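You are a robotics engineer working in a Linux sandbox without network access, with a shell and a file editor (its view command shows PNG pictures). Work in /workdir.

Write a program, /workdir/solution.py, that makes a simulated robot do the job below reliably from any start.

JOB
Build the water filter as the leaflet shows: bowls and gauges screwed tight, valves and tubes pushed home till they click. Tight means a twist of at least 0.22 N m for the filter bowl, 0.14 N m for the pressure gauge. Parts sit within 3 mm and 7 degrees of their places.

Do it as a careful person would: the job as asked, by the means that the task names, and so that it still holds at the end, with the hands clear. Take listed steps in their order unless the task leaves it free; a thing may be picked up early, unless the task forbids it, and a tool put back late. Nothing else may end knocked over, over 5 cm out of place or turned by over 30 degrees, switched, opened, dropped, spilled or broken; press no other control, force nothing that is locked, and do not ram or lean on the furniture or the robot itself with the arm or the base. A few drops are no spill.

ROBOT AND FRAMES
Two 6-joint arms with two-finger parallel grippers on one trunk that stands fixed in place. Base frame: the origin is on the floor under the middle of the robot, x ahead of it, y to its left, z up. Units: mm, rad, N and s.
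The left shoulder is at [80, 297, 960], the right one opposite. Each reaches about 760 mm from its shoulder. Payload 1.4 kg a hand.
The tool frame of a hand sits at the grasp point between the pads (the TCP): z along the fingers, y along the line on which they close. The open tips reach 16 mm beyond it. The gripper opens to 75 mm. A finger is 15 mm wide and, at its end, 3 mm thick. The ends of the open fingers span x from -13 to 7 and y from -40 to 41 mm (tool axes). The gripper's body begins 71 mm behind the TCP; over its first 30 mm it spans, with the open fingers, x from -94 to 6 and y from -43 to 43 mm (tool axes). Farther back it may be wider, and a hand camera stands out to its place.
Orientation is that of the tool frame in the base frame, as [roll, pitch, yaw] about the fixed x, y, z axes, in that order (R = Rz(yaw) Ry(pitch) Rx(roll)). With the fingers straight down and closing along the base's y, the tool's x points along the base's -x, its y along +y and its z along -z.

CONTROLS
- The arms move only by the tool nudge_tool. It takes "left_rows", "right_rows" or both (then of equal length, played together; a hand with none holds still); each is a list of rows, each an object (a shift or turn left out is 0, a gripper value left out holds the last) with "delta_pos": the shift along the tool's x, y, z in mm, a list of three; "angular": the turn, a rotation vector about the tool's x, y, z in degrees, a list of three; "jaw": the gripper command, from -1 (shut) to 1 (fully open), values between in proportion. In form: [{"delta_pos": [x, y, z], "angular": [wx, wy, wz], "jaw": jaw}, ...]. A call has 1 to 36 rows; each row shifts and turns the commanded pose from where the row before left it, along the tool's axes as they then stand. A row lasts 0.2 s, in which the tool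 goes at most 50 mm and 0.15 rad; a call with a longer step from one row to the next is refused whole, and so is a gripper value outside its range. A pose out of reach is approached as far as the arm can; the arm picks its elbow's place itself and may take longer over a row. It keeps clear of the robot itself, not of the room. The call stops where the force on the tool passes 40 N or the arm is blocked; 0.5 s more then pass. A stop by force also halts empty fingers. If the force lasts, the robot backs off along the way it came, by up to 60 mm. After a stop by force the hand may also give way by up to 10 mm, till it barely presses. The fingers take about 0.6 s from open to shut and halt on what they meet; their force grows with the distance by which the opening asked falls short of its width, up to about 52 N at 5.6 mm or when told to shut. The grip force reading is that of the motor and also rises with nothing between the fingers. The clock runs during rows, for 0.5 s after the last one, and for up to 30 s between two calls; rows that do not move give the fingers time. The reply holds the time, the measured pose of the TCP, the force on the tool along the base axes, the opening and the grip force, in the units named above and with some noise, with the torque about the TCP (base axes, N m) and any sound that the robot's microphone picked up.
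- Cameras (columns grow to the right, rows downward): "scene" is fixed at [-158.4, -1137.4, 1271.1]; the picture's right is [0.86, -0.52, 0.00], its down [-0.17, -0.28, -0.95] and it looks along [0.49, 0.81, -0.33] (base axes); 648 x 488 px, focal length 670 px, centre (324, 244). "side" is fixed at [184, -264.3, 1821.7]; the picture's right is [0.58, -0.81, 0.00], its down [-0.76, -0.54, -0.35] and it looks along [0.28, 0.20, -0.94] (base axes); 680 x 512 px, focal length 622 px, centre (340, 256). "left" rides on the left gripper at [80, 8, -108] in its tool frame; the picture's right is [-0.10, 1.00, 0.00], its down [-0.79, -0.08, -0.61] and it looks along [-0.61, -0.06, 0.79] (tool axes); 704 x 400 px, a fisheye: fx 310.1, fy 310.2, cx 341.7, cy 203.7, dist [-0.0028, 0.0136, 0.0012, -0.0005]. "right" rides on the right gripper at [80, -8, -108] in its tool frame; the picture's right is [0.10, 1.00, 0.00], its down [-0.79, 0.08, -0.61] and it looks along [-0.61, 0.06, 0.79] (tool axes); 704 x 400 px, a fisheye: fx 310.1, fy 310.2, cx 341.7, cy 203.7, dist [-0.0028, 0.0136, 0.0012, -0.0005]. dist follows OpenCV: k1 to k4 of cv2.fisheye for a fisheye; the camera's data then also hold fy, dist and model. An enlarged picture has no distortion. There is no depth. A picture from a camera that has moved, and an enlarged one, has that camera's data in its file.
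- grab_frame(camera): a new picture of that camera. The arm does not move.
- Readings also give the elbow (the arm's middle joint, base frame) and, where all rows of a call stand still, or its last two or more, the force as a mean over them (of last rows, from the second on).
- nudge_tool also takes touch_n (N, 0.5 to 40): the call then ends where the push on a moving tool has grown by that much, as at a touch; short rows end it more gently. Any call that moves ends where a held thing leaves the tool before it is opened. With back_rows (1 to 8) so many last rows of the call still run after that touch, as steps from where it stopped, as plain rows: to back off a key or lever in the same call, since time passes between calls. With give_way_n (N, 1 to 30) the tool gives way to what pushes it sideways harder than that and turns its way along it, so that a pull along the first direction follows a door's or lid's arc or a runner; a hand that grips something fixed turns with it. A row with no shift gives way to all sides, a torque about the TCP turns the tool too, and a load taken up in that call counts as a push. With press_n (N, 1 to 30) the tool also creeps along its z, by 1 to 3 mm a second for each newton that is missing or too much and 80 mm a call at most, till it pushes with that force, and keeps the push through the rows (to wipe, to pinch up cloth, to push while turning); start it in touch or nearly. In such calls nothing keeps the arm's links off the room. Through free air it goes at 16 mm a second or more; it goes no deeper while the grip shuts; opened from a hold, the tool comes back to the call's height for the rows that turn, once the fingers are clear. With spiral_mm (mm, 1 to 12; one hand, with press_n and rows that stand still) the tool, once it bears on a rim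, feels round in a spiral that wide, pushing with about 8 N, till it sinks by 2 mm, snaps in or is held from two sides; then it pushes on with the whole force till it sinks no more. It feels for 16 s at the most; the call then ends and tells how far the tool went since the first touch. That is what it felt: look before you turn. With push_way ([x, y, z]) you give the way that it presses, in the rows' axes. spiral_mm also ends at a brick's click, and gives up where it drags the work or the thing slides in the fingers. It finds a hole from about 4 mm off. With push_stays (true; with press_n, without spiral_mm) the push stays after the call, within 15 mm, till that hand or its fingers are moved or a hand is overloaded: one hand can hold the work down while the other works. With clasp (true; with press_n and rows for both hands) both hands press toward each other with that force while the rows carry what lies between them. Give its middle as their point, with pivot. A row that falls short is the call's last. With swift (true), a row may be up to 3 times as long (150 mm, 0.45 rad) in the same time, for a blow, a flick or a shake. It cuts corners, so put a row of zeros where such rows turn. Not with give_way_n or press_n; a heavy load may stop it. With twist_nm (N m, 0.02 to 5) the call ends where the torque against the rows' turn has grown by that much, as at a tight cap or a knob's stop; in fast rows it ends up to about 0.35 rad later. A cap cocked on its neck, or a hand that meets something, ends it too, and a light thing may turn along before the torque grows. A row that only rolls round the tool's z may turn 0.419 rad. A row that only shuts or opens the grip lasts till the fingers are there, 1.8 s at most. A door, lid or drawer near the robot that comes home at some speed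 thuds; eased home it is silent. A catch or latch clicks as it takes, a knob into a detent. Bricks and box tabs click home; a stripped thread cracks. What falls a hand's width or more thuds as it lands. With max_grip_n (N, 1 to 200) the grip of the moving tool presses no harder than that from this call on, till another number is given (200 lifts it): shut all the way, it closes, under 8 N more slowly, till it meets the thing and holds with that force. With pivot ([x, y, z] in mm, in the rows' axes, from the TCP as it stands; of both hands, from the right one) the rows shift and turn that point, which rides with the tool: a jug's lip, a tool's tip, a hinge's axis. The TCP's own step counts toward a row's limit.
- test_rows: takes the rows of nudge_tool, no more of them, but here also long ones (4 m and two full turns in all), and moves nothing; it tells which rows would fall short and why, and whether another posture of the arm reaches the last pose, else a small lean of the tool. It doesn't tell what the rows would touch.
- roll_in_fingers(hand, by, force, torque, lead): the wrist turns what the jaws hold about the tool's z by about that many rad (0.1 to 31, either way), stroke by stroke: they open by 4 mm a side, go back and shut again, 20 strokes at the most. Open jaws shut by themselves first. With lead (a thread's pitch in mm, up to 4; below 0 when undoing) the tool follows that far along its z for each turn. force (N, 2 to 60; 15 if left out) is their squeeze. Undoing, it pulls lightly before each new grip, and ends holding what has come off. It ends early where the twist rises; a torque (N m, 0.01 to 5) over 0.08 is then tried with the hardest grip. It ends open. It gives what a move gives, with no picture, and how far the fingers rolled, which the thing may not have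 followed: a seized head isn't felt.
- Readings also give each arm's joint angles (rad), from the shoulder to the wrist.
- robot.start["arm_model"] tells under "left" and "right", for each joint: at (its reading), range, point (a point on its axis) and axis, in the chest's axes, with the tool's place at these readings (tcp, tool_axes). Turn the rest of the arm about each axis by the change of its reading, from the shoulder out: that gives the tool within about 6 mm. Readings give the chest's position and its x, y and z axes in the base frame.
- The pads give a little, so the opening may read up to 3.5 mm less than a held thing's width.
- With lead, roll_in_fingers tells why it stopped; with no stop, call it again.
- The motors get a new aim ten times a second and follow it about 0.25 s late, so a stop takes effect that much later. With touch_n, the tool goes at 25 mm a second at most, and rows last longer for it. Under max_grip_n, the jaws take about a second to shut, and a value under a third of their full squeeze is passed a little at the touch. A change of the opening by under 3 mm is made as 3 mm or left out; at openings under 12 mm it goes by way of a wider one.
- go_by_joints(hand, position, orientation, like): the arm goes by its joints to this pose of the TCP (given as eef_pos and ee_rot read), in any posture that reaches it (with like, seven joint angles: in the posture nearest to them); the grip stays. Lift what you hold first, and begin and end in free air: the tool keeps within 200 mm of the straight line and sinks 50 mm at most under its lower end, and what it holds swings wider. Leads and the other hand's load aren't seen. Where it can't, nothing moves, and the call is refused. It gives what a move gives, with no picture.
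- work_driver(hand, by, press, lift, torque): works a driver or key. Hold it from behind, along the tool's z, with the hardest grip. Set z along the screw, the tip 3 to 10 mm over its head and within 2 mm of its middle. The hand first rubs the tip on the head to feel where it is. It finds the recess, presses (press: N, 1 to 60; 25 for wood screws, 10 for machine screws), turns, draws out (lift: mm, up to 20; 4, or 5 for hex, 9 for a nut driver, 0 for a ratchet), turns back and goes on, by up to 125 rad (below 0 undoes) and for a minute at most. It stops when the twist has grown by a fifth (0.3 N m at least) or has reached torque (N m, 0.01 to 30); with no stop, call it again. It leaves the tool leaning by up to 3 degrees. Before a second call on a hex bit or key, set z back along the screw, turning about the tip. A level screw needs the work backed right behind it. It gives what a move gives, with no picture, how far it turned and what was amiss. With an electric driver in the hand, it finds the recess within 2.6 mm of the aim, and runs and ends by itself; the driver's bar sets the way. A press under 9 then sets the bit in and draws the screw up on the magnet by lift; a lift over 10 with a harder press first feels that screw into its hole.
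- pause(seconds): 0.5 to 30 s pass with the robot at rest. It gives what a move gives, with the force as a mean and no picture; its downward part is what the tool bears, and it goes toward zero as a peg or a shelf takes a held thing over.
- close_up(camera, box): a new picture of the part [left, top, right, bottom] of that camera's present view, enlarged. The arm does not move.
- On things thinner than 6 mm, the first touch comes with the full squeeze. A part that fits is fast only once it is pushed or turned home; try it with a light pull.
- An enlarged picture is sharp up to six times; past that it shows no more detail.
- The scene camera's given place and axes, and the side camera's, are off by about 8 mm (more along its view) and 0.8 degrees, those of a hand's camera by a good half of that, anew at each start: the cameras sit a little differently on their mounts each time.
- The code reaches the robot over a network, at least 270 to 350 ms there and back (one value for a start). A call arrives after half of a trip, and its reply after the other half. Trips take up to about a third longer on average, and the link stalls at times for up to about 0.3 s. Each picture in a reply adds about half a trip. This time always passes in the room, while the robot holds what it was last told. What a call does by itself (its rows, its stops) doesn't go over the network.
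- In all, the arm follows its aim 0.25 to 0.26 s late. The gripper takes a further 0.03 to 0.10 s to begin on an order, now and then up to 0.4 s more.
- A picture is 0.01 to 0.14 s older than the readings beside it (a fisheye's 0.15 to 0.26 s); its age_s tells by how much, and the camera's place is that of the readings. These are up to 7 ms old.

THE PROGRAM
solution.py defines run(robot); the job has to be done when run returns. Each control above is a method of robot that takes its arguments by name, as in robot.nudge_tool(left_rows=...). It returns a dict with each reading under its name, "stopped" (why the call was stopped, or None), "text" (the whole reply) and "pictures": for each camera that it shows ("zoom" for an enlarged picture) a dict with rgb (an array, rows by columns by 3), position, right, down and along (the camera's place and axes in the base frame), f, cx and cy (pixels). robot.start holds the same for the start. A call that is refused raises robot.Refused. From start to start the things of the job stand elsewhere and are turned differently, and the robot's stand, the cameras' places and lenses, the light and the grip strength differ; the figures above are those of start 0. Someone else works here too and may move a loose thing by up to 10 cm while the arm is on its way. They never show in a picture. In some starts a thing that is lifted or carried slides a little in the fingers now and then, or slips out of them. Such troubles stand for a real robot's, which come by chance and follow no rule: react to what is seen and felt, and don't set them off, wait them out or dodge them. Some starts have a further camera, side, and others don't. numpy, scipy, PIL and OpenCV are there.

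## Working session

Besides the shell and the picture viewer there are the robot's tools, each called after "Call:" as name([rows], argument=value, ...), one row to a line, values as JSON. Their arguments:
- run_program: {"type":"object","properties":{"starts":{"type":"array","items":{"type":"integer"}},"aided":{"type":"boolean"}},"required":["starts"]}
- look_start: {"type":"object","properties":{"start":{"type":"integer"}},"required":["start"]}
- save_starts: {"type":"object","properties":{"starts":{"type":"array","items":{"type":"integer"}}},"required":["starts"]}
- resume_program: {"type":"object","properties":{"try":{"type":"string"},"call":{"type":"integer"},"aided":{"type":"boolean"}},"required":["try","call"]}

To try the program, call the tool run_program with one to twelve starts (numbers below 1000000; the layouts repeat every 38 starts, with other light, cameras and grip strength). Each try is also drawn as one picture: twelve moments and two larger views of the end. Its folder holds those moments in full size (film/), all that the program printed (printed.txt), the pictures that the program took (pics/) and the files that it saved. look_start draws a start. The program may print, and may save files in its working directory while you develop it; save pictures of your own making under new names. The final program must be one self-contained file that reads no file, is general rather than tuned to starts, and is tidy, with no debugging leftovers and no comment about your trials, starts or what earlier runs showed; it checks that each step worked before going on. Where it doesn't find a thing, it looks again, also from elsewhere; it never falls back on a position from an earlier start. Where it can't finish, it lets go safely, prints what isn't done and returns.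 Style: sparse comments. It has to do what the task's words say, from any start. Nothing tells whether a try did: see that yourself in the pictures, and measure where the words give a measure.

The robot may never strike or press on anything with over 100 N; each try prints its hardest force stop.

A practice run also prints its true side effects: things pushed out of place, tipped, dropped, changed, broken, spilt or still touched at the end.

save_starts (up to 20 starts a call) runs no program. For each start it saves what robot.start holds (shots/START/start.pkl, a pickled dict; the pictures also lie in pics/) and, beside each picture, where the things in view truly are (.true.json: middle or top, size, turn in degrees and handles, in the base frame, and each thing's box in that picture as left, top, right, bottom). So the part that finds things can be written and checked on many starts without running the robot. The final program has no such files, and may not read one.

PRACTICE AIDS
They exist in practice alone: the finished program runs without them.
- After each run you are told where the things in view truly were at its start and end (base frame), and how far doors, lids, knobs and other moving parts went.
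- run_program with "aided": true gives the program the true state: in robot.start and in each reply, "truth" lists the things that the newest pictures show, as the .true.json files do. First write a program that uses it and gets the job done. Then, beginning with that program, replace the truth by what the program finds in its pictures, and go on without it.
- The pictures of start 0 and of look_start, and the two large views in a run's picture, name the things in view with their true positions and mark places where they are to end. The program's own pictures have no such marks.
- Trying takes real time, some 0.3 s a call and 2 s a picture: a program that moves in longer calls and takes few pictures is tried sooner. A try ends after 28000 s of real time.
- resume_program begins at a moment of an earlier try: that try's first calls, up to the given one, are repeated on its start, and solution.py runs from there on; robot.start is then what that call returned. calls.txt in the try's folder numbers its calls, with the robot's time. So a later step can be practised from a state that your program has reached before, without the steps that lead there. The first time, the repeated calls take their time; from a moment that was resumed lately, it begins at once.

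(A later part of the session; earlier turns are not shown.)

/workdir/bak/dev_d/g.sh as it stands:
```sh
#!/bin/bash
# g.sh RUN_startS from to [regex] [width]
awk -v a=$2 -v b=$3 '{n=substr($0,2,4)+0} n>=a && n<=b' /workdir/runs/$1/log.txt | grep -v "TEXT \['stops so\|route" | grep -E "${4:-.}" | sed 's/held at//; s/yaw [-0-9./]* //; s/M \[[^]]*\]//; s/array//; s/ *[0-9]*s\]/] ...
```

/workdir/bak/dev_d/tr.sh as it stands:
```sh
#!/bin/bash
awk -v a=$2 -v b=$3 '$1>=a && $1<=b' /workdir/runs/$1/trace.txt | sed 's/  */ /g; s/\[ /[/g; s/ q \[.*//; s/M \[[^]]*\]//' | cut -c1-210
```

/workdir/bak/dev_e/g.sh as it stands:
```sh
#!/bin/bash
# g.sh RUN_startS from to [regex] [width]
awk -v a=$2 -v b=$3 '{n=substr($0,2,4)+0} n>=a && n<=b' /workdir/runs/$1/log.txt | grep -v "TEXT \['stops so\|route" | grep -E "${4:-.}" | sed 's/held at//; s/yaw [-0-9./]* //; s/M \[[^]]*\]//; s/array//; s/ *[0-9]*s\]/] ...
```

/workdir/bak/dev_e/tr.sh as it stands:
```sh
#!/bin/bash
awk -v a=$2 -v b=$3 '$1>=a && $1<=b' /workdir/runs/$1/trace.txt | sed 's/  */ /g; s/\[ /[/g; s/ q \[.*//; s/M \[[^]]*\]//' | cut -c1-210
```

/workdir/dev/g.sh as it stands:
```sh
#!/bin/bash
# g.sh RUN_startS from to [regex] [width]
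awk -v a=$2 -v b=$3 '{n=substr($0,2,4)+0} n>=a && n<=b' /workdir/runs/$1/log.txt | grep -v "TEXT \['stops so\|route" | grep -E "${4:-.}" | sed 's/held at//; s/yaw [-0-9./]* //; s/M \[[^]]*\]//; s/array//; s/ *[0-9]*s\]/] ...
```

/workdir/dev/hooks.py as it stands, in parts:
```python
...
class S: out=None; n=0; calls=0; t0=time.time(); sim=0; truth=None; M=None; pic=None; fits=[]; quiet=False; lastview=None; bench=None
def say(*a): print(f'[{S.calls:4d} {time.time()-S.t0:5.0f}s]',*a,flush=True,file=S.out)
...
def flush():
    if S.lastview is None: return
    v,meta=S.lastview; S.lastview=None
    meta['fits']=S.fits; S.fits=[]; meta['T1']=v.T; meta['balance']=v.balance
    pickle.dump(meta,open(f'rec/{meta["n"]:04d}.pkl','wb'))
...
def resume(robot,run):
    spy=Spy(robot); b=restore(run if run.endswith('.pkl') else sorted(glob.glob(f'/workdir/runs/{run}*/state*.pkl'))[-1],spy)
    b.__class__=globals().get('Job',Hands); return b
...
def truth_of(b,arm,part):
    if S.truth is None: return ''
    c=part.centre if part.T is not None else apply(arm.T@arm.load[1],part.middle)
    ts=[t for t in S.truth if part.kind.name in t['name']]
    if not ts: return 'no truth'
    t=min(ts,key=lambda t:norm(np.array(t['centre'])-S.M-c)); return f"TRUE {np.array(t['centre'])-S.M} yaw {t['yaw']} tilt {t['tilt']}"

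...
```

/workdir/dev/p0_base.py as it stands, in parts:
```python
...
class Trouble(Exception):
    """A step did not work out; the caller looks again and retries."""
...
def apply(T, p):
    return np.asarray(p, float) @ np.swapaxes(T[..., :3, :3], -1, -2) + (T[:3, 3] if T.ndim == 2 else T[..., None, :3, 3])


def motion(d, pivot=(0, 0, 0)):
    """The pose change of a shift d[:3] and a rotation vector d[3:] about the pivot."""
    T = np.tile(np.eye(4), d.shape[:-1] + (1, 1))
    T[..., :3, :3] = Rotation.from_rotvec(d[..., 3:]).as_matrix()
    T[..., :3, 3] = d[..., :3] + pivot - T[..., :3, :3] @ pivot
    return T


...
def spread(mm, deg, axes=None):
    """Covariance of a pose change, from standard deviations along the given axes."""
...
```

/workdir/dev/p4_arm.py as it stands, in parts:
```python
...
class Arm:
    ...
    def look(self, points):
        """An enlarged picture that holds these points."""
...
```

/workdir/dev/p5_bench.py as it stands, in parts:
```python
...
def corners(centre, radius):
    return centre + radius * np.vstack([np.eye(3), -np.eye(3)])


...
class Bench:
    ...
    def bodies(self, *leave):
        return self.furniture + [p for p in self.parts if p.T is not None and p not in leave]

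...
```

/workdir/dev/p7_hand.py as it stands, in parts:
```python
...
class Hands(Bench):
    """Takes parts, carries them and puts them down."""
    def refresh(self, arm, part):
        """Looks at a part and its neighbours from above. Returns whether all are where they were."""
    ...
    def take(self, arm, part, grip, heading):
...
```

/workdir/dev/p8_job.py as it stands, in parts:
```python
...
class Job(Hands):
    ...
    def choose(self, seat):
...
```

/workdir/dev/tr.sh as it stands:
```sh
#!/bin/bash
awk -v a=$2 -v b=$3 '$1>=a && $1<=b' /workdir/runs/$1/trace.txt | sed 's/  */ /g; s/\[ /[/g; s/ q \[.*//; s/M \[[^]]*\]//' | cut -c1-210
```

Call:
run_program(starts=[114,115,117,118,119,120,121,122,123,125], aided=true)

```text
start 114: the program ran to its end; ended at 3144 s after 1369 calls; force stops 0; side effects: none; picture: runs/059_start114/film.png
truly, at the start (base frame, mm): bowl gasket middle [415.0, 73.0, 755.0], turned -90.0 degrees; sediment cartridge middle [530.0, 405.0, 782.0], turned 81.0 degrees; bowl gasket middle [415.0, -15.0, 755.0], turned -90.0 degrees; carbon cartridge middle [364.0, 328.0, 782.0], turned 160.0 degrees; bowl gasket middle [415.0, -103.0, 755.0], turned -90.0 degrees; polishing cartridge middle [474.0, 238.0, 782.0], turned -152.0 degrees; filter bowl middle [761.0, -331.0, 767.0], turned 51.0 degrees; filter bowl middle [372.0, -457.0, 767.0], turned 25.0 degrees; filter bowl middle [429.0, -338.0, 767.0], turned -175.0 degrees; pressure gauge middle [401.0, 182.0, 757.0], turned 7.0 degrees; inlet valve middle [576.0, 281.0, 751.0], turned -152.0 degrees; inlet tube middle [492.0, -380.0, 781.0], turned -90.0 degrees; pressure gauge middle [632.0, 356.0, 757.0], turned 103.0 degrees; outlet valve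 middle [481.0, -471.0, 751.0], turned 135.0 degrees; outlet tube middle [548.0, -380.0, 781.0], turned -90.0 degrees
truly, at the end (base frame, mm): bowl gasket middle [574.0, 65.0, 773.0], turned -17.0 degrees; sediment cartridge middle [572.0, 65.0, 832.0], turned 53.0 degrees; bowl gasket middle [573.0, -15.0, 773.0], turned -151.0 degrees; carbon cartridge middle [573.0, -16.0, 832.0], turned 56.0 degrees; bowl gasket middle [573.0, -95.0, 773.0], turned -150.0 degrees; polishing cartridge middle [573.0, -95.0, 832.0], turned 163.0 degrees; filter bowl middle [573.0, -15.0, 839.0], turned -125.0 degrees; filter bowl middle [573.0, -95.0, 839.0], turned -173.0 degrees; filter bowl middle [573.0, 65.0, 839.0], turned 124.0 degrees; pressure gauge middle [594.0, -163.0, 787.0], turned 19.0 degrees; inlet valve middle [528.0, 133.0, 798.0], turned -90.0 degrees; inlet tube middle [532.0, 133.0, 842.0], turned -64.0 degrees; pressure gauge middle [594.0, 133.0, 787.0], turned 28.0 degrees; outlet valve middle [528.0, -163.0, 798.0], turned -90.0 degrees; outlet tube middle [624.0, -267.0, 746.0], turned -141.0 degrees; leaflet middle [738.0, -8.0, 873.0], turned -89.0 degrees
Trying again: the gauge is not as it was.
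Trying again: the inlet valve is not as it was.
Trying again: the part could not be lined up.
Trying again: no outlet tube can be taken.

start 115: the program ran to its end; ended at 3441 s after 1538 calls; force stops 0; side effects: none; picture: runs/059_start115/film.png
truly, at the start (base frame, mm): bowl gasket middle [415.0, 173.0, 755.0], turned -90.0 degrees; sediment cartridge middle [430.0, 405.0, 782.0], turned 173.0 degrees; bowl gasket middle [415.0, 85.0, 755.0], turned -90.0 degrees; carbon cartridge middle [368.0, 260.0, 782.0], turned -136.0 degrees; bowl gasket middle [415.0, -3.0, 755.0], turned -90.0 degrees; polishing cartridge middle [519.0, 492.0, 782.0], turned -70.0 degrees; filter bowl middle [368.0, -351.0, 767.0], turned 0.0 degrees; filter bowl middle [441.0, -165.0, 767.0], turned -39.0 degrees; filter bowl middle [691.0, -197.0, 767.0], turned 144.0 degrees; pressure gauge middle [446.0, 270.0, 757.0], turned 8.0 degrees; inlet valve middle [371.0, 490.0, 751.0], turned -59.0 degrees; inlet tube middle [492.0, -280.0, 781.0], turned -90.0 degrees; pressure gauge middle [567.0, 399.0, 757.0], turned 127.0 degrees; outlet valve middle [489.0, -42.0, 751.0], turned -2.0 degrees; outlet tube middle [548.0, -280.0, 781.0], turned -90.0 degrees
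truly, at the end (base frame, mm): bowl gasket middle [572.0, 165.0, 773.0], turned -3.0 degrees; sediment cartridge middle [573.0, 165.0, 832.0], turned 159.0 degrees; bowl gasket middle [573.0, 85.0, 773.0], turned -18.0 degrees; carbon cartridge middle [572.0, 85.0, 832.0], turned -165.0 degrees; bowl gasket middle [574.0, 5.0, 773.0], turned -33.0 degrees; polishing cartridge middle [573.0, 5.0, 832.0], turned -71.0 degrees; filter bowl middle [573.0, 5.0, 839.0], turned 167.0 degrees; filter bowl middle [573.0, 165.0, 839.0], turned -167.0 degrees; filter bowl middle [573.0, 85.0, 839.0], turned -178.0 degrees; pressure gauge middle [594.0, 233.0, 787.0], turned -97.0 degrees; inlet valve middle [528.0, 233.0, 798.0], turned -90.0 degrees; inlet tube middle [532.0, 233.0, 842.0], turned -33.0 degrees; pressure gauge middle [594.0, -63.0, 787.0], turned 159.0 degrees; outlet valve middle [528.0, -63.0, 798.0], turned -90.0 degrees; outlet tube middle [532.0, -63.0, 842.0], turned -75.0 degrees
Trying again: the hand is held back.
Trying again: the hand is held back.
The water filter is built.

start 117: the program ran to its end; ended at 2906 s after 1212 calls; force stops 0; side effects: none; picture: runs/059_start117/film.png
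truly, at the start (base frame, mm): bowl gasket middle [365.0, 73.0, 755.0], turned -90.0 degrees; sediment cartridge middle [477.0, 387.0, 782.0], turned -14.0 degrees; bowl gasket middle [365.0, -15.0, 755.0], turned -90.0 degrees; carbon cartridge middle [409.0, 202.0, 782.0], turned -73.0 degrees; bowl gasket middle [365.0, -103.0, 755.0], turned -90.0 degrees; polishing cartridge middle [301.0, 312.0, 782.0], turned 3.0 degrees; filter bowl middle [361.0, -469.0, 767.0], turned 143.0 degrees; filter bowl middle [324.0, -341.0, 767.0], turned -166.0 degrees; filter bowl middle [539.0, -248.0, 767.0], turned 163.0 degrees; pressure gauge middle [551.0, 189.0, 757.0], turned -168.0 degrees; inlet valve middle [327.0, 213.0, 751.0], turned -163.0 degrees; inlet tube middle [442.0, -380.0, 781.0], turned -90.0 degrees; pressure gauge middle [356.0, 412.0, 757.0], turned 0.0 degrees; outlet valve middle [370.0, -205.0, 751.0], turned -128.0 degrees; outlet tube middle [498.0, -380.0, 781.0], turned -90.0 degrees
truly, at the end (base frame, mm): bowl gasket middle [523.0, 65.0, 773.0], turned -73.0 degrees; sediment cartridge middle [523.0, 64.0, 832.0], turned -15.0 degrees; bowl gasket middle [523.0, -15.0, 773.0], turned -151.0 degrees; carbon cartridge middle [522.0, -15.0, 832.0], turned -104.0 degrees; bowl gasket middle [523.0, -95.0, 773.0], turned 104.0 degrees; polishing cartridge middle [524.0, -95.0, 832.0], turned -64.0 degrees; filter bowl middle [523.0, -95.0, 839.0], turned -108.0 degrees; filter bowl middle [523.0, -15.0, 840.0], turned 152.0 degrees; filter bowl middle [523.0, 65.0, 839.0], turned -2.0 degrees; pressure gauge middle [544.0, 133.0, 787.0], turned 177.0 degrees; inlet valve middle [478.0, 133.0, 798.0], turned -90.0 degrees; inlet tube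 middle [482.0, 133.0, 842.0], turned -45.0 degrees; pressure gauge middle [544.0, -163.0, 787.0], turned -123.0 degrees; outlet valve middle [478.0, -163.0, 798.0], turned -90.0 degrees; outlet tube middle [482.0, -163.0, 842.0], turned -90.0 degrees
Trying again: the hand was stopped while turning the bowl.
The water filter is built.

start 118: the program ran to its end; ended at 1214 s after 518 calls; force stops 0; side effects: none; picture: runs/059_start118/film.png
truly, at the start (base frame, mm): bowl gasket middle [365.0, -27.0, 755.0], turned -90.0 degrees; sediment cartridge middle [496.0, 327.0, 782.0], turned -36.0 degrees; bowl gasket middle [365.0, -115.0, 755.0], turned -90.0 degrees; carbon cartridge middle [438.0, 226.0, 782.0], turned 125.0 degrees; bowl gasket middle [365.0, -203.0, 755.0], turned -90.0 degrees; polishing cartridge middle [572.0, 187.0, 782.0], turned -152.0 degrees; filter bowl middle [303.0, -347.0, 767.0], turned 29.0 degrees; filter bowl middle [706.0, -436.0, 767.0], turned -85.0 degrees; filter bowl middle [547.0, -388.0, 767.0], turned 15.0 degrees; pressure gauge middle [479.0, 121.0, 757.0], turned 8.0 degrees; inlet valve middle [354.0, 76.0, 751.0], turned -114.0 degrees; inlet tube middle [442.0, -480.0, 781.0], turned -90.0 degrees; pressure gauge middle [307.0, 192.0, 757.0], turned -63.0 degrees; outlet valve middle [431.0, -313.0, 751.0], turned 22.0 degrees; outlet tube middle [498.0, -480.0, 781.0], turned -90.0 degrees
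truly, at the end (base frame, mm): bowl gasket middle [523.0, -36.0, 773.0], turned -136.0 degrees; sediment cartridge middle [522.0, -35.0, 832.0], turned -96.0 degrees; bowl gasket middle [523.0, -115.0, 773.0], turned -60.0 degrees; carbon cartridge middle [523.0, -115.0, 832.0], turned 50.0 degrees; bowl gasket middle [523.0, -195.0, 773.0], turned -75.0 degrees; polishing cartridge middle [523.0, -196.0, 832.0], turned -167.0 degrees; filter bowl middle [523.0, -115.0, 839.0], turned -175.0 degrees; filter bowl middle [796.0, -428.0, 767.0], turned 176.0 degrees; filter bowl middle [523.0, -35.0, 839.0], turned 126.0 degrees; pressure gauge middle [479.0, 121.0, 757.0], turned 8.0 degrees; inlet valve middle [354.0, 76.0, 751.0], turned -114.0 degrees; inlet tube middle [442.0, -480.0, 781.0], turned -90.0 degrees; pressure gauge middle [307.0, 192.0, 757.0], turned -63.0 degrees; outlet valve middle [431.0, -313.0, 751.0], turned 22.0 degrees; outlet tube middle [498.0, -480.0, 781.0], turned -90.0 degrees; leaflet middle [704.0, -115.0, 873.0], turned -90.0 degrees
Trying again: the fingers missed the bowl.
Trying again: no bowl can be taken.

start 119: the program ran to its end; ended at 2969 s after 1215 calls; force stops 0; side effects: none; picture: runs/059_start119/film.png
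truly, at the start (base frame, mm): bowl gasket middle [415.0, 123.0, 755.0], turned -90.0 degrees; sediment cartridge middle [544.0, 292.0, 782.0], turned -32.0 degrees; bowl gasket middle [415.0, 35.0, 755.0], turned -90.0 degrees; carbon cartridge middle [439.0, 212.0, 782.0], turned -110.0 degrees; bowl gasket middle [415.0, -53.0, 755.0], turned -90.0 degrees; polishing cartridge middle [445.0, 320.0, 782.0], turned 108.0 degrees; filter bowl middle [394.0, -354.0, 767.0], turned 74.0 degrees; filter bowl middle [559.0, -236.0, 767.0], turned 102.0 degrees; filter bowl middle [488.0, -391.0, 767.0], turned -26.0 degrees; pressure gauge middle [552.0, 487.0, 757.0], turned 52.0 degrees; inlet valve middle [462.0, 392.0, 751.0], turned -118.0 degrees; inlet tube middle [492.0, -330.0, 781.0], turned -90.0 degrees; pressure gauge middle [634.0, 335.0, 757.0], turned -124.0 degrees; outlet valve middle [646.0, -396.0, 751.0], turned 30.0 degrees; outlet tube middle [548.0, -330.0, 781.0], turned -90.0 degrees
truly, at the end (base frame, mm): bowl gasket middle [573.0, 115.0, 773.0], turned -41.0 degrees; sediment cartridge middle [573.0, 114.0, 832.0], turned -32.0 degrees; bowl gasket middle [573.0, 36.0, 773.0], turned -44.0 degrees; carbon cartridge middle [572.0, 35.0, 832.0], turned -110.0 degrees; bowl gasket middle [573.0, -45.0, 773.0], turned -151.0 degrees; polishing cartridge middle [573.0, -45.0, 832.0], turned 93.0 degrees; filter bowl middle [573.0, 35.0, 840.0], turned -152.0 degrees; filter bowl middle [573.0, 115.0, 840.0], turned -167.0 degrees; filter bowl middle [573.0, -45.0, 840.0], turned 148.0 degrees; pressure gauge middle [594.0, -113.0, 787.0], turned 65.0 degrees; inlet valve middle [528.0, 183.0, 798.0], turned -90.0 degrees; inlet tube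 middle [532.0, 183.0, 842.0], turned -75.0 degrees; pressure gauge middle [594.0, 183.0, 787.0], turned 161.0 degrees; outlet valve middle [528.0, -113.0, 798.0], turned -90.0 degrees; outlet tube middle [532.0, -113.0, 842.0], turned -72.0 degrees
Trying again: the gauge is not as it was.
The water filter is built.

start 120: the program ran to its end; ended at 2867 s after 1252 calls; force stops 0; side effects: none; picture: runs/059_start120/film.png
truly, at the start (base frame, mm): bowl gasket middle [415.0, -27.0, 755.0], turned -90.0 degrees; sediment cartridge middle [694.0, 180.0, 782.0], turned -81.0 degrees; bowl gasket middle [415.0, -115.0, 755.0], turned -90.0 degrees; carbon cartridge middle [599.0, 138.0, 782.0], turned 45.0 degrees; bowl gasket middle [415.0, -203.0, 755.0], turned -90.0 degrees; polishing cartridge middle [481.0, -16.0, 782.0], turned 107.0 degrees; filter bowl middle [444.0, -387.0, 767.0], turned 50.0 degrees; filter bowl middle [692.0, -404.0, 767.0], turned -93.0 degrees; filter bowl middle [338.0, -291.0, 767.0], turned 67.0 degrees; pressure gauge middle [490.0, 104.0, 757.0], turned 116.0 degrees; inlet valve middle [537.0, 208.0, 751.0], turned -48.0 degrees; inlet tube middle [492.0, -480.0, 781.0], turned -90.0 degrees; pressure gauge middle [414.0, 172.0, 757.0], turned -76.0 degrees; outlet valve middle [414.0, -526.0, 751.0], turned -138.0 degrees; outlet tube middle [548.0, -480.0, 781.0], turned -90.0 degrees
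truly, at the end (base frame, mm): bowl gasket middle [574.0, -35.0, 773.0], turned -138.0 degrees; sediment cartridge middle [572.0, -35.0, 832.0], turned -135.0 degrees; bowl gasket middle [572.0, -115.0, 773.0], turned -165.0 degrees; carbon cartridge middle [573.0, -115.0, 832.0], turned 105.0 degrees; bowl gasket middle [573.0, -195.0, 773.0], turned -166.0 degrees; polishing cartridge middle [574.0, -195.0, 832.0], turned 104.0 degrees; filter bowl middle [573.0, -115.0, 840.0], turned -173.0 degrees; filter bowl middle [573.0, -195.0, 840.0], turned 162.0 degrees; filter bowl middle [573.0, -35.0, 840.0], turned -166.0 degrees; pressure gauge middle [594.0, 33.0, 787.0], turned 41.0 degrees; inlet valve middle [528.0, 33.0, 798.0], turned -90.0 degrees; inlet tube middle [532.0, 33.0, 842.0], turned -91.0 degrees; pressure gauge middle [594.0, -263.0, 787.0], turned -17.0 degrees; outlet valve middle [528.0, -263.0, 798.0], turned -90.0 degrees; outlet tube middle [532.0, -263.0, 842.0], turned -86.0 degrees
The water filter is built.

start 121: the program ran to its end; ended at 3572 s after 1509 calls; force stops 0; side effects: none; picture: runs/059_start121/film.png
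truly, at the start (base frame, mm): bowl gasket middle [415.0, -27.0, 755.0], turned -90.0 degrees; sediment cartridge middle [410.0, 288.0, 782.0], turned 60.0 degrees; bowl gasket middle [415.0, -115.0, 755.0], turned -90.0 degrees; carbon cartridge middle [524.0, 335.0, 782.0], turned -158.0 degrees; bowl gasket middle [415.0, -203.0, 755.0], turned -90.0 degrees; polishing cartridge middle [490.0, 143.0, 782.0], turned -36.0 degrees; filter bowl middle [552.0, -557.0, 767.0], turned 136.0 degrees; filter bowl middle [733.0, -458.0, 767.0], turned -7.0 degrees; filter bowl middle [409.0, -325.0, 767.0], turned -119.0 degrees; pressure gauge middle [664.0, 250.0, 757.0], turned 129.0 degrees; inlet valve middle [424.0, 55.0, 751.0], turned -126.0 degrees; inlet tube middle [492.0, -480.0, 781.0], turned -90.0 degrees; pressure gauge middle [323.0, 221.0, 757.0], turned -59.0 degrees; outlet valve middle [394.0, -509.0, 751.0], turned -26.0 degrees; outlet tube middle [548.0, -480.0, 781.0], turned -90.0 degrees
truly, at the end (base frame, mm): bowl gasket middle [573.0, -36.0, 773.0], turned -138.0 degrees; sediment cartridge middle [573.0, -36.0, 832.0], turned -16.0 degrees; bowl gasket middle [573.0, -115.0, 773.0], turned -148.0 degrees; carbon cartridge middle [573.0, -116.0, 832.0], turned -173.0 degrees; bowl gasket middle [573.0, -195.0, 773.0], turned -169.0 degrees; polishing cartridge middle [573.0, -195.0, 832.0], turned -67.0 degrees; filter bowl middle [573.0, -195.0, 839.0], turned -89.0 degrees; filter bowl middle [573.0, -115.0, 839.0], turned -97.0 degrees; filter bowl middle [573.0, -35.0, 839.0], turned -169.0 degrees; pressure gauge middle [594.0, 33.0, 787.0], turned -8.0 degrees; inlet valve middle [528.0, 33.0, 798.0], turned -91.0 degrees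; inlet tube middle [532.0, 33.0, 842.0], turned -77.0 degrees; pressure gauge middle [594.0, -263.0, 787.0], turned -59.0 degrees; outlet valve middle [528.0, -263.0, 798.0], turned -90.0 degrees; outlet tube middle [532.0, -263.0, 842.0], turned -93.0 degrees
Trying again: the bowl is not as it was.
Trying again: the gauge slipped out of the fingers.
Trying again: the gauge is not as it was.
Trying again: the fingers missed the gauge.
The water filter is built.

start 122: the program ran to its end; ended at 3737 s after 1550 calls; force stops 0; side effects: none; picture: runs/059_start122/film.png
truly, at the start (base frame, mm): bowl gasket middle [415.0, -27.0, 755.0], turned -90.0 degrees; sediment cartridge middle [749.0, 152.0, 782.0], turned -134.0 degrees; bowl gasket middle [415.0, -115.0, 755.0], turned -90.0 degrees; carbon cartridge middle [486.0, -98.0, 782.0], turned 34.0 degrees; bowl gasket middle [415.0, -203.0, 755.0], turned -90.0 degrees; polishing cartridge middle [403.0, 251.0, 782.0], turned -63.0 degrees; filter bowl middle [376.0, -311.0, 767.0], turned 5.0 degrees; filter bowl middle [500.0, -366.0, 767.0], turned 68.0 degrees; filter bowl middle [647.0, -377.0, 767.0], turned -10.0 degrees; pressure gauge middle [451.0, 47.0, 757.0], turned 174.0 degrees; inlet valve middle [326.0, 223.0, 751.0], turned 114.0 degrees; inlet tube middle [492.0, -480.0, 781.0], turned -90.0 degrees; pressure gauge middle [544.0, 333.0, 757.0], turned 116.0 degrees; outlet valve middle [379.0, -486.0, 751.0], turned 87.0 degrees; outlet tube middle [548.0, -480.0, 781.0], turned -90.0 degrees
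truly, at the end (base frame, mm): bowl gasket middle [572.0, -36.0, 773.0], turned 178.0 degrees; sediment cartridge middle [573.0, -35.0, 832.0], turned -118.0 degrees; bowl gasket middle [574.0, -115.0, 773.0], turned -163.0 degrees; carbon cartridge middle [574.0, -115.0, 832.0], turned 33.0 degrees; bowl gasket middle [573.0, -195.0, 773.0], turned -151.0 degrees; polishing cartridge middle [572.0, -195.0, 832.0], turned -109.0 degrees; filter bowl middle [573.0, -115.0, 840.0], turned -139.0 degrees; filter bowl middle [573.0, -195.0, 840.0], turned -178.0 degrees; filter bowl middle [573.0, -35.0, 839.0], turned 95.0 degrees; pressure gauge middle [594.0, 33.0, 787.0], turned 98.0 degrees; inlet valve middle [528.0, 33.0, 798.0], turned -90.0 degrees; inlet tube middle [532.0, 33.0, 842.0], turned -43.0 degrees; pressure gauge middle [594.0, -263.0, 787.0], turned -108.0 degrees; outlet valve middle [528.0, -263.0, 798.0], turned -89.0 degrees; outlet tube middle [532.0, -263.0, 842.0], turned -68.0 degrees
Trying again: the bowl is not as it was.
Trying again: the hand is held back.
Trying again: the inlet tube does not click.
The water filter is built.

start 123: the program ran to its end; ended at 3129 s after 1285 calls; force stops 0; side effects: none; picture: runs/059_start123/film.png
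truly, at the start (base frame, mm): bowl gasket middle [415.0, 123.0, 755.0], turned -90.0 degrees; sediment cartridge middle [547.0, 271.0, 782.0], turned 92.0 degrees; bowl gasket middle [415.0, 35.0, 755.0], turned -90.0 degrees; carbon cartridge middle [418.0, 222.0, 782.0], turned 2.0 degrees; bowl gasket middle [415.0, -53.0, 755.0], turned -90.0 degrees; polishing cartridge middle [664.0, 442.0, 782.0], turned -134.0 degrees; filter bowl middle [550.0, -217.0, 767.0], turned -24.0 degrees; filter bowl middle [688.0, -281.0, 767.0], turned 64.0 degrees; filter bowl middle [399.0, -422.0, 767.0], turned -133.0 degrees; pressure gauge middle [584.0, 375.0, 757.0], turned 19.0 degrees; inlet valve middle [710.0, 326.0, 751.0], turned -92.0 degrees; inlet tube middle [492.0, -330.0, 781.0], turned -90.0 degrees; pressure gauge middle [449.0, 359.0, 757.0], turned 1.0 degrees; outlet valve middle [484.0, -42.0, 751.0], turned -173.0 degrees; outlet tube middle [548.0, -330.0, 781.0], turned -90.0 degrees
truly, at the end (base frame, mm): bowl gasket middle [573.0, 115.0, 773.0], turned -7.0 degrees; sediment cartridge middle [572.0, 115.0, 832.0], turned 92.0 degrees; bowl gasket middle [573.0, 35.0, 773.0], turned -30.0 degrees; carbon cartridge middle [573.0, 35.0, 832.0], turned 2.0 degrees; bowl gasket middle [573.0, -44.0, 773.0], turned -151.0 degrees; polishing cartridge middle [573.0, -46.0, 832.0], turned -150.0 degrees; filter bowl middle [573.0, 115.0, 839.0], turned 155.0 degrees; filter bowl middle [573.0, 35.0, 839.0], turned 170.0 degrees; filter bowl middle [573.0, -45.0, 839.0], turned 177.0 degrees; pressure gauge middle [594.0, 183.0, 787.0], turned -86.0 degrees; inlet valve middle [528.0, 183.0, 798.0], turned -90.0 degrees; inlet tube middle [532.0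, 183.0, 842.0], turned -75.0 degrees; pressure gauge middle [594.0, -113.0, 787.0], turned 61.0 degrees; outlet valve middle [528.0, -113.0, 798.0], turned -90.0 degrees; outlet tube middle [532.0, -113.0, 842.0], turned -72.0 degrees
The water filter is built.

start 125: the program ran to its end; ended at 3612 s after 1539 calls; force stops 0; side effects: none; picture: runs/059_start125/film.png
truly, at the start (base frame, mm): bowl gasket middle [415.0, 173.0, 755.0], turned -90.0 degrees; sediment cartridge middle [384.0, 332.0, 782.0], turned -134.0 degrees; bowl gasket middle [415.0, 85.0, 755.0], turned -90.0 degrees; carbon cartridge middle [480.0, 68.0, 782.0], turned -175.0 degrees; bowl gasket middle [415.0, -3.0, 755.0], turned -90.0 degrees; polishing cartridge middle [424.0, 265.0, 782.0], turned 133.0 degrees; filter bowl middle [583.0, -352.0, 767.0], turned 173.0 degrees; filter bowl middle [336.0, -302.0, 766.0], turned 131.0 degrees; filter bowl middle [702.0, -225.0, 767.0], turned -169.0 degrees; pressure gauge middle [429.0, 437.0, 757.0], turned 180.0 degrees; inlet valve middle [534.0, 376.0, 751.0], turned -167.0 degrees; inlet tube middle [492.0, -280.0, 781.0], turned -90.0 degrees; pressure gauge middle [470.0, 356.0, 757.0], turned 98.0 degrees; outlet valve middle [542.0, -182.0, 751.0], turned 14.0 degrees; outlet tube middle [548.0, -280.0, 781.0], turned -90.0 degrees
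truly, at the end (base frame, mm): bowl gasket middle [574.0, 165.0, 773.0], turned -152.0 degrees; sediment cartridge middle [572.0, 165.0, 832.0], turned -134.0 degrees; bowl gasket middle [572.0, 86.0, 773.0], turned -44.0 degrees; carbon cartridge middle [573.0, 86.0, 832.0], turned 160.0 degrees; bowl gasket middle [573.0, 5.0, 773.0], turned -35.0 degrees; polishing cartridge middle [572.0, 5.0, 832.0], turned 87.0 degrees; filter bowl middle [573.0, 85.0, 839.0], turned 178.0 degrees; filter bowl middle [573.0, 5.0, 839.0], turned -174.0 degrees; filter bowl middle [573.0, 165.0, 839.0], turned -33.0 degrees; pressure gauge middle [594.0, -63.0, 787.0], turned -78.0 degrees; inlet valve middle [528.0, 233.0, 798.0], turned -91.0 degrees; inlet tube middle [532.0, 233.0, 842.0], turned -90.0 degrees; pressure gauge middle [594.0, 233.0, 787.0], turned -24.0 degrees; outlet valve middle [528.0, -63.0, 798.0], turned -90.0 degrees; outlet tube middle [532.0, -63.0, 842.0], turned -89.0 degrees
Trying again: the gauge is not as it was.
Trying again: the gauge slipped out of the fingers.
Trying again: the gauge has slid in the fingers.
Trying again: the inlet valve is not as it was.
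The water filter is built.
```

```bash
cd /workdir/dev; ./g.sh 059_start118 490 520 . 170 | head -20; ./tr.sh 059_start118 500 512 | cut -c1-190; grep -h NUDGED /workdir/runs/059*/log.txt | grep -i leaflet | head
```

```text
[ 493] grip F [5. 1.3 4.8] gap 33.2 grip 24.4
[ 494] twist 0.52 F [ 0.2 -3.2 0.3] gap 32.7 grip 24.1
[ 498] check bowl True [0. 0. 0. 0. 0. 0.] TRUE [ 8. 0. 99.] tilt 0 want [ 8.5 0. 99.5]
[ 498] plan bowl at [ 192. -322. 27.] c10.2 right h124 t90 52 seat 0.8s
[ 500] see bowl True (([ 190.8, -319.9, 26.4]), 'err [-0.1 0.2 -0.6] tilt 90.7/91')
[ 502] see bowl True (([ 189.9, -321.1, 26.3]), 'err [-1.1 -1.1 -0.7] tilt 90.6/91')
[ 503] see bowl True (([ 189.9, -321.1, 26.4]), 'err [-1. -1. -0.6] tilt 90.6/91')
[ 508] grip F [-11.2 4.4 4. ] gap 0.0 grip 36.1
[ 508] TROUBLE Trouble the fingers missed the bowl
[ 516] see bowl True (([ 281.9, -313. , 26.4]), 'err [ 0.9 -0.9 -0.7] tilt 90.9/91')
[ 516] TROUBLE Trouble no bowl can be taken
[ 518] ABORT
[ 518] TROUBLE Abort 
501 r follow<travel<take 16 at [151.8 -387.9 58.3] moved [18.8 -96.2 -78.5 9.4 -20.3 38.1] short [0.7 2.7 -0.9 1.4 -0.4 0.5] F [0. 0.9 2.9]  gap 48.6 grip 0.1 room 25.0
504 r follow<line<settle 7 at [177. -387.7 39.1] moved [25.1 0.1 -19.2 1.5 0. -0.4] short [-1. 0.5 -2.3 -0.3 0.5 -0.4] F [-11.5 4.3 2.5]  gap 48.6 grip 0.0 room 18.1
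505 r hop<settle<reach_in 9 at [177.3 -383.5 39. ] moved [6.6 0.5 -3.8 0.1 -0.1 -0.1] short [-0.2 -1.1 -2. 0.1 0.6 -0.4] F [-10.2 4.8 4.4]  gap 45.9 grip 0.0 room 19.0
506 r follow<line<settle 6 at [189. -382.4 30.9] moved [11.7 1.1 -8.1 -0.5 -0.1 0.2] short [-1.4 -1. -3.1 -0.7 0.7 0. ] F [-11.6 5.2 3.2]  gap 45.9 grip 0.0 room 10.9
507 r grip<take<place 1 at [189.1 -382.4 30.9] moved [0.2 -0. 0. -0.1 0.1 -0.1] short [-1.6 -0.8 -2.9 -0.4 0.5 0.1] F [-11.8 6.5 2.7]  gap 0.0 grip 36.2 room 25.0
508 r grip<take<place 2 at [189.2 -382.3 30.9] moved [0.1 0.1 -0. -0. -0. 0. ] short [-1.6 -0.6 -2.9 -0.4 0.5 0.1] F [-11.2 4.4 4. ]  gap 0.0 grip 36.1 room 25.0
509 l relax<back_off<withdraw 2 at [-289.9 581.1 370.1] moved [-1.9 -1. -0.5 -0.3 0.2 0.2] short [1.9 1.1 0.5 0.4 -0.2 -0.2] F [2.1 0.4 1.5]  gap 47.0 grip 0.2 room 25.0
510 r relax<back_off<withdraw 2 at [189.4 -382.3 31.4] moved [0.2 0.1 0.5 0. 0. 0.1] short [-0. 0.4 -0.5 -0.1 -0. -0.1] F [-3.6 1.5 1.8]  gap 13.0 grip 0.1 room 24.4
511 r follow<back_off<withdraw 7 at [184.1 -379.8 62.3] moved [-5.4 2.5 31. 0.4 0.8 -0. ] short [0.2 0.8 6.2 -0.2 -0.3 0.7] F [10.4 -5.3 -2.8]  gap 13.0 grip 0.1 room 25.0
512 r follow<back_off<withdraw 7 at [181.1 -378. 98.6] moved [-3. 1.7 36.3 0.2 0.1 -0.2] short [0.3 -0.1 2.6 0.2 0.5 -0.6] F [10.2 -5.4 -1.9]  gap 13.0 grip 0.1 room 25.0
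```

```bash
cd /workdir/dev; n=$(grep -n "plan outlet tube" /workdir/runs/059_start114/log.txt | head -1 | sed 's/.*\[ *\([0-9]*\) .*s\] plan.*/\1/'); ./g.sh 059_start114 $n 1400 . 150 | head -60
```

```text
[1304] check inlet tube True [0. 0. 0. 0. 0. 0.] TRUE [-33. 148. 102.] tilt 0 want [-32.7 148. 101.5]
[1304] plan outlet tube at [ -15. -367. 41.] c2.9 right h62 t-10 255 seat 0.5s
[1306] see outlet tube True (([ -14.9, -365.6, 40.9]), 'err [ 2.1 -0.6 -0.1] tilt 0.2/0')
[1308] see outlet tube True (([ -14.6, -366.7, 41. ]), 'err [ 2.4 -1.7 0. ] tilt 0.3/0')
[1309] see outlet tube True (([ -14.6, -366.7, 41. ]), 'err [ 2.4 -1.7 0. ] tilt 0.3/0')
[1314] grip F [-7.3 2.4 1.6] gap 11.3 grip 52.4
[1316] see_held 0.8095238095238095 [ -17.8 -365.6 29.9] lean [ 1.2 -0.2] err [ 2. -1.7 0.4] tilt 1.3/1
[1316] see_held 0.8253968253968254 [ -17.8 -365.6 30. ] lean [ 1.3 -0.1] err [ 2. -1.7 0.5] tilt 1.3/1
[1318] see_held 0.6304347826086957 [ -33. -149.3 114. ] lean [ 0.4 -0. ] err [ 2.3 -1.3 -1.5] tilt 0.4/0
[1318] see_held 0.6222222222222222 [ -33. -149.3 113.9] lean [ 0.4 -0.1] err [ 2.3 -1.3 -1.6] tilt 0.4/0
[1320] see_held 0.0 [ -33. -147. 87.3] lean [0. 0.1] err [ 1. 0. -1.2] tilt 0.1/1
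[1321] see_held 0.0 [ -33. -147. 87.3] lean [0. 0.1] err [ 1. 0. -1.2] tilt 0.1/1
[1321] see_held 0.66 [ -28.9 -170.2 87.7] lean [-3.2 17. ] err [ 3.1 -12.1 -2.6] tilt 17.6/1
[1323] see_held 0.0 [ -33.5 -146.6 88.4] lean [-0.2 0.6] err [ 3.4 -11.2 -6.1] tilt 0.6/17
[1324] see_held 0.0 [ -33.5 -146.6 88.4] lean [-0.2 0.6] err [ 3.4 -11.2 -6.1] tilt 0.6/17
[1324] see_held 0.0 [ -33.5 -146.6 88.4] lean [-0.2 0.6] err [ 3.4 -11.2 -6.1] tilt 0.6/17
[1325] see_held 0.0 [ -33.5 -146.6 88.3] lean [-0.2 0.6] err [ 3.4 -11.2 -6.2] tilt 0.7/17
[1326] see_held 0.0 [ -33.5 -146.6 88.3] lean [-0.2 0.6] err [ 3.4 -11.2 -6.2] tilt 0.7/17
[1326] see_held 0.0 [ -33.5 -146.6 88.3] lean [-0.2 0.6] err [ 3.4 -11.2 -6.2] tilt 0.7/17
[1327] see_held 0.0 [ -33.5 -146.6 88.4] lean [-0.2 0.7] err [ 3.4 -11.1 -6.1] tilt 0.7/17
[1328] see_held 0.0 [ -33.5 -146.6 88.4] lean [-0.2 0.7] err [ 3.4 -11.1 -6.1] tilt 0.7/17
[1328] see_held 0.0 [ -33.5 -146.6 88.4] lean [-0.2 0.7] err [ 3.4 -11.1 -6.1] tilt 0.7/17
[1329] see_held 0.0 [ -33.5 -146.6 88.3] lean [-0.2 0.7] err [ 3.3 -11.1 -6.2] tilt 0.7/17
[1330] see_held 0.0 [ -33.5 -146.6 88.3] lean [-0.2 0.7] err [ 3.3 -11.1 -6.2] tilt 0.7/17
[1330] see_held 0.0 [ -33.5 -146.6 88.3] lean [-0.2 0.7] err [ 3.3 -11.1 -6.2] tilt 0.7/17
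[1331] see_held 0.0 [ -33.5 -146.6 88.2] lean [-0.2 0.7] err [ 3.3 -11.1 -6.3] tilt 0.7/17
[1332] see_held 0.0 [ -33.5 -146.6 88.2] lean [-0.2 0.7] err [ 3.3 -11.1 -6.3] tilt 0.7/17
[1332] see_held 0.0 [ -33.5 -146.6 88.2] lean [-0.2 0.7] err [ 3.3 -11.1 -6.3] tilt 0.7/17
[1332] TROUBLE Trouble the part could not be lined up
[1338] see_held 0.5178571428571429 [ 76.1 -272.4 31.2] lean [-1.3 0.7] err [-3.8 7.1 -6.4] tilt 1.5/17
[1338] see_held 0.5517241379310345 [ 76.1 -272.4 32.9] lean [-1. 0.5] err [-3.6 6.9 -4.6] tilt 1.1/17
[1341] lower to -3.0 got [-0.4 0.4 -4.2] F [2.9 0.8 1.3] gap 11.3 grip 51.7
[1344] put outlet tube [ 73.1 -269.6 37.5]
[1346] plan outlet tube at [ 73. -270. 38.] c3.5 right h62 t30 120 seat 0.4s
[1367] see outlet tube True (([ 60.4, -253.3, 5.8]), 'err [ 1.4 -1.3 -0.2] tilt 89.9/90')
[1367] TROUBLE Trouble no outlet tube can be taken
[1369] ABORT
[1369] TROUBLE Abort 
```

```bash
cd /workdir; python3 dev/show.py 059_start114 3 0.6 1318 1320r 1321 059_start118:500 059_start118:503 059_start118:503r; grep -n "leaflet" runs/059_start114/log.txt | head -5
```

```text
(no output)
```

View /tmp/m.png

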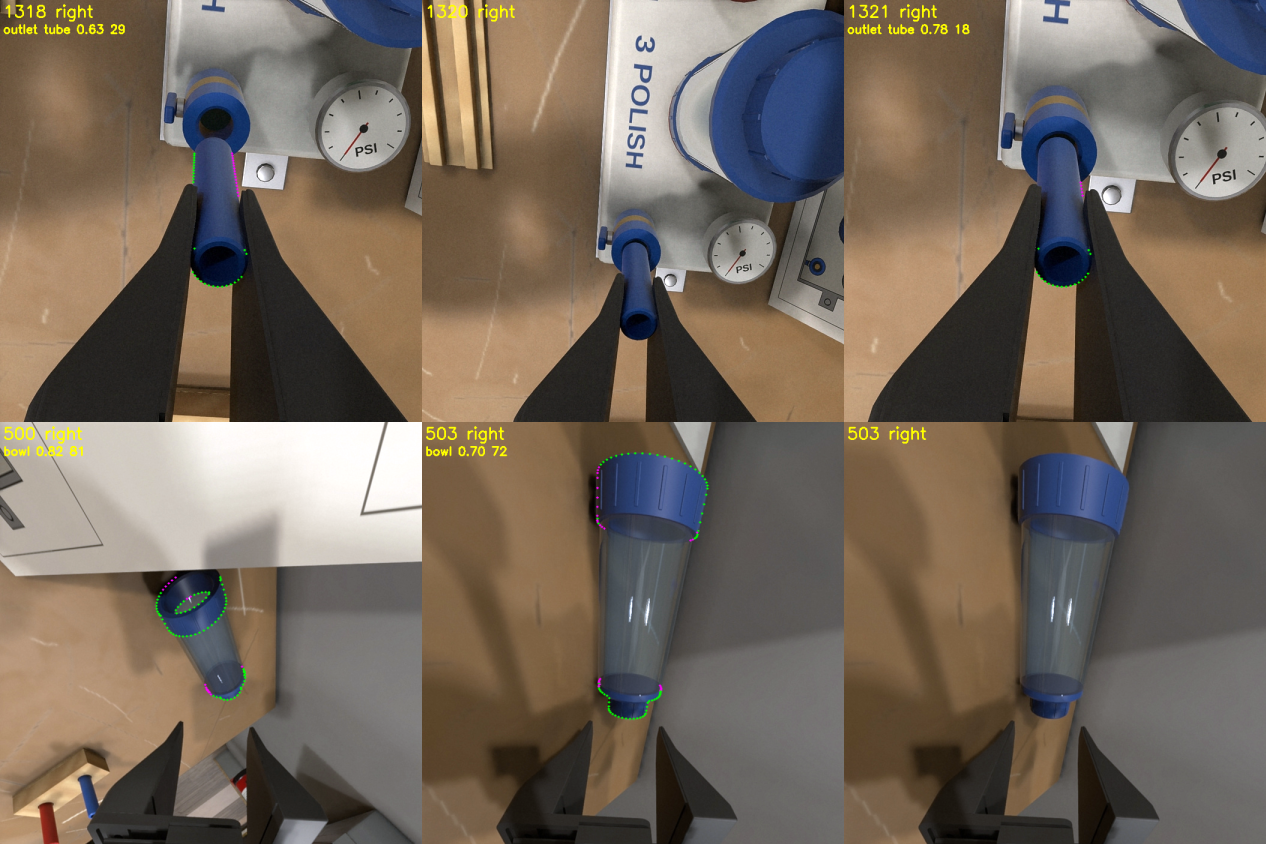

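```bash
cd /workdir; cat > solution.py <<'F'
import sys
sys.path.insert(0,'/workdir/dev')
from hooks import *
def run(robot):
    b=resume(robot,'/workdir/runs/059_start118/state0498.pkl'); S.quiet=True
    seat=next(s for st in b.steps for s in st if not s.part)
    part,move=b.choose(seat); arm=move.arm; b.refresh(arm,part)
    old=Arm.play; on=[0]
    def peek():
        v=arm.look(corners(apply(part.T,[0,0,110]),60))
        fit=v.fit([part],b.bodies(part)+arm.own(),apply(part.T,[0,0,120]),spread(3,1.5))
        K=motion(fit.step,apply(part.T,[0,0,120]))@part.T
        say('peek',f'{fit.share:.2f}',fit.count,'knob in tool: believed',apply(inv(arm.T)@part.T,[0,0,124]).round(1),'seen',apply(inv(arm.T)@K,[0,0,124]).round(1),truth_of(b,arm,part),'gap',arm.gap)
    def play(a,*x,**k):
        r=old(a,*x,**k)
        if on[0]: peek()
        return r
    Arm.play=play
    ri=Hands.reach_in
    def reach_in(s,a,g): on[0]=1; peek(); ri(s,a,g)
    Hands.reach_in=reach_in
    def stop(*a): raise Trouble('end')
    Hands.at_neck=stop
    try: b.take(arm,part,move.grip,move.heading)
    except Trouble as t: say('TROUBLE',t)
    finally: flush()
F
```

```text
(no output)
```

Call:
resume_program(try="059_start118", call=498, aided=true)

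```text
start 118: the program ran to its end; ended at 1204 s after 18 calls; force stops 0; side effects: sink bowl1 is still touched; picture: runs/060_start118/film.png
truly, at the start (base frame, mm): bowl gasket middle [365.0, -27.0, 755.0], turned -90.0 degrees; sediment cartridge middle [496.0, 327.0, 782.0], turned -36.0 degrees; bowl gasket middle [365.0, -115.0, 755.0], turned -90.0 degrees; carbon cartridge middle [438.0, 226.0, 782.0], turned 125.0 degrees; bowl gasket middle [365.0, -203.0, 755.0], turned -90.0 degrees; polishing cartridge middle [572.0, 187.0, 782.0], turned -152.0 degrees; filter bowl middle [303.0, -347.0, 767.0], turned 29.0 degrees; filter bowl middle [706.0, -436.0, 767.0], turned -85.0 degrees; filter bowl middle [547.0, -388.0, 767.0], turned 15.0 degrees; pressure gauge middle [479.0, 121.0, 757.0], turned 8.0 degrees; inlet valve middle [354.0, 76.0, 751.0], turned -114.0 degrees; inlet tube middle [442.0, -480.0, 781.0], turned -90.0 degrees; pressure gauge middle [307.0, 192.0, 757.0], turned -63.0 degrees; outlet valve middle [431.0, -313.0, 751.0], turned 22.0 degrees; outlet tube middle [498.0, -480.0, 781.0], turned -90.0 degrees
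truly, at the end (base frame, mm): bowl gasket middle [523.0, -36.0, 773.0], turned -136.0 degrees; sediment cartridge middle [522.0, -35.0, 832.0], turned -96.0 degrees; bowl gasket middle [523.0, -115.0, 773.0], turned -60.0 degrees; carbon cartridge middle [523.0, -115.0, 832.0], turned 50.0 degrees; bowl gasket middle [523.0, -195.0, 773.0], turned -75.0 degrees; polishing cartridge middle [523.0, -196.0, 832.0], turned -167.0 degrees; filter bowl middle [523.0, -115.0, 839.0], turned -175.0 degrees; filter bowl middle [722.0, -435.0, 769.0], turned -1.0 degrees; filter bowl middle [523.0, -35.0, 839.0], turned 126.0 degrees; pressure gauge middle [479.0, 121.0, 757.0], turned 8.0 degrees; inlet valve middle [354.0, 76.0, 751.0], turned -114.0 degrees; inlet tube middle [442.0, -480.0, 781.0], turned -90.0 degrees; pressure gauge middle [307.0, 192.0, 757.0], turned -63.0 degrees; outlet valve middle [431.0, -313.0, 751.0], turned 22.0 degrees; outlet tube middle [498.0, -480.0, 781.0], turned -90.0 degrees; leaflet middle [704.0, -115.0, 873.0], turned -90.0 degrees
```

```bash
cd /workdir/dev; ./g.sh $(basename $(ls -d /workdir/runs/060*)) 0 9999 "peek|STOP|grip F|TROU|plan" 190 | head -40
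```

```text
[ 498] plan bowl at [ 192. -322. 27.] c10.2 right h124 t90 52 seat 0.9s
[ 506] peek 0.68 64 knob in tool: believed [-0.3 -1.4 56.2] seen [-2.7 0.3 59.4] TRUE [ 191. -321. 27.] tilt 91 gap 48.6
[ 508] peek 0.56 52 knob in tool: believed [-2.6 -1.4 22.9] seen [-2.5 -0.6 22.1] TRUE [ 191. -321. 27.] tilt 91 gap 48.6
[ 510] peek 0.70 64 knob in tool: believed [-0.7 -0.5 21.7] seen [ 0.6 9. 32. ] TRUE [ 209. -319. 27.] tilt 91 gap 48.6
[ 512] peek 0.70 64 knob in tool: believed [-0.6 -1.4 8.9] seen [ 1.5 7. 18.9] TRUE [ 207. -319. 27.] tilt 91 gap 48.6
[ 514] peek 0.79 55 knob in tool: believed [ 1.6 -7.1 7.9] seen [ 2.5 -0.2 18.9] TRUE [ 207. -320. 29.] tilt 94 gap 31.6
[ 516] peek 0.79 55 knob in tool: believed [ 1.5 -7. 7.9] seen [ 2.5 -0.1 18.9] TRUE [ 207. -320. 29.] tilt 94 gap 31.6
[ 516] grip F [ 4. -3.2 3.1] gap 31.6 grip 51.0
[ 516] TROUBLE end
```

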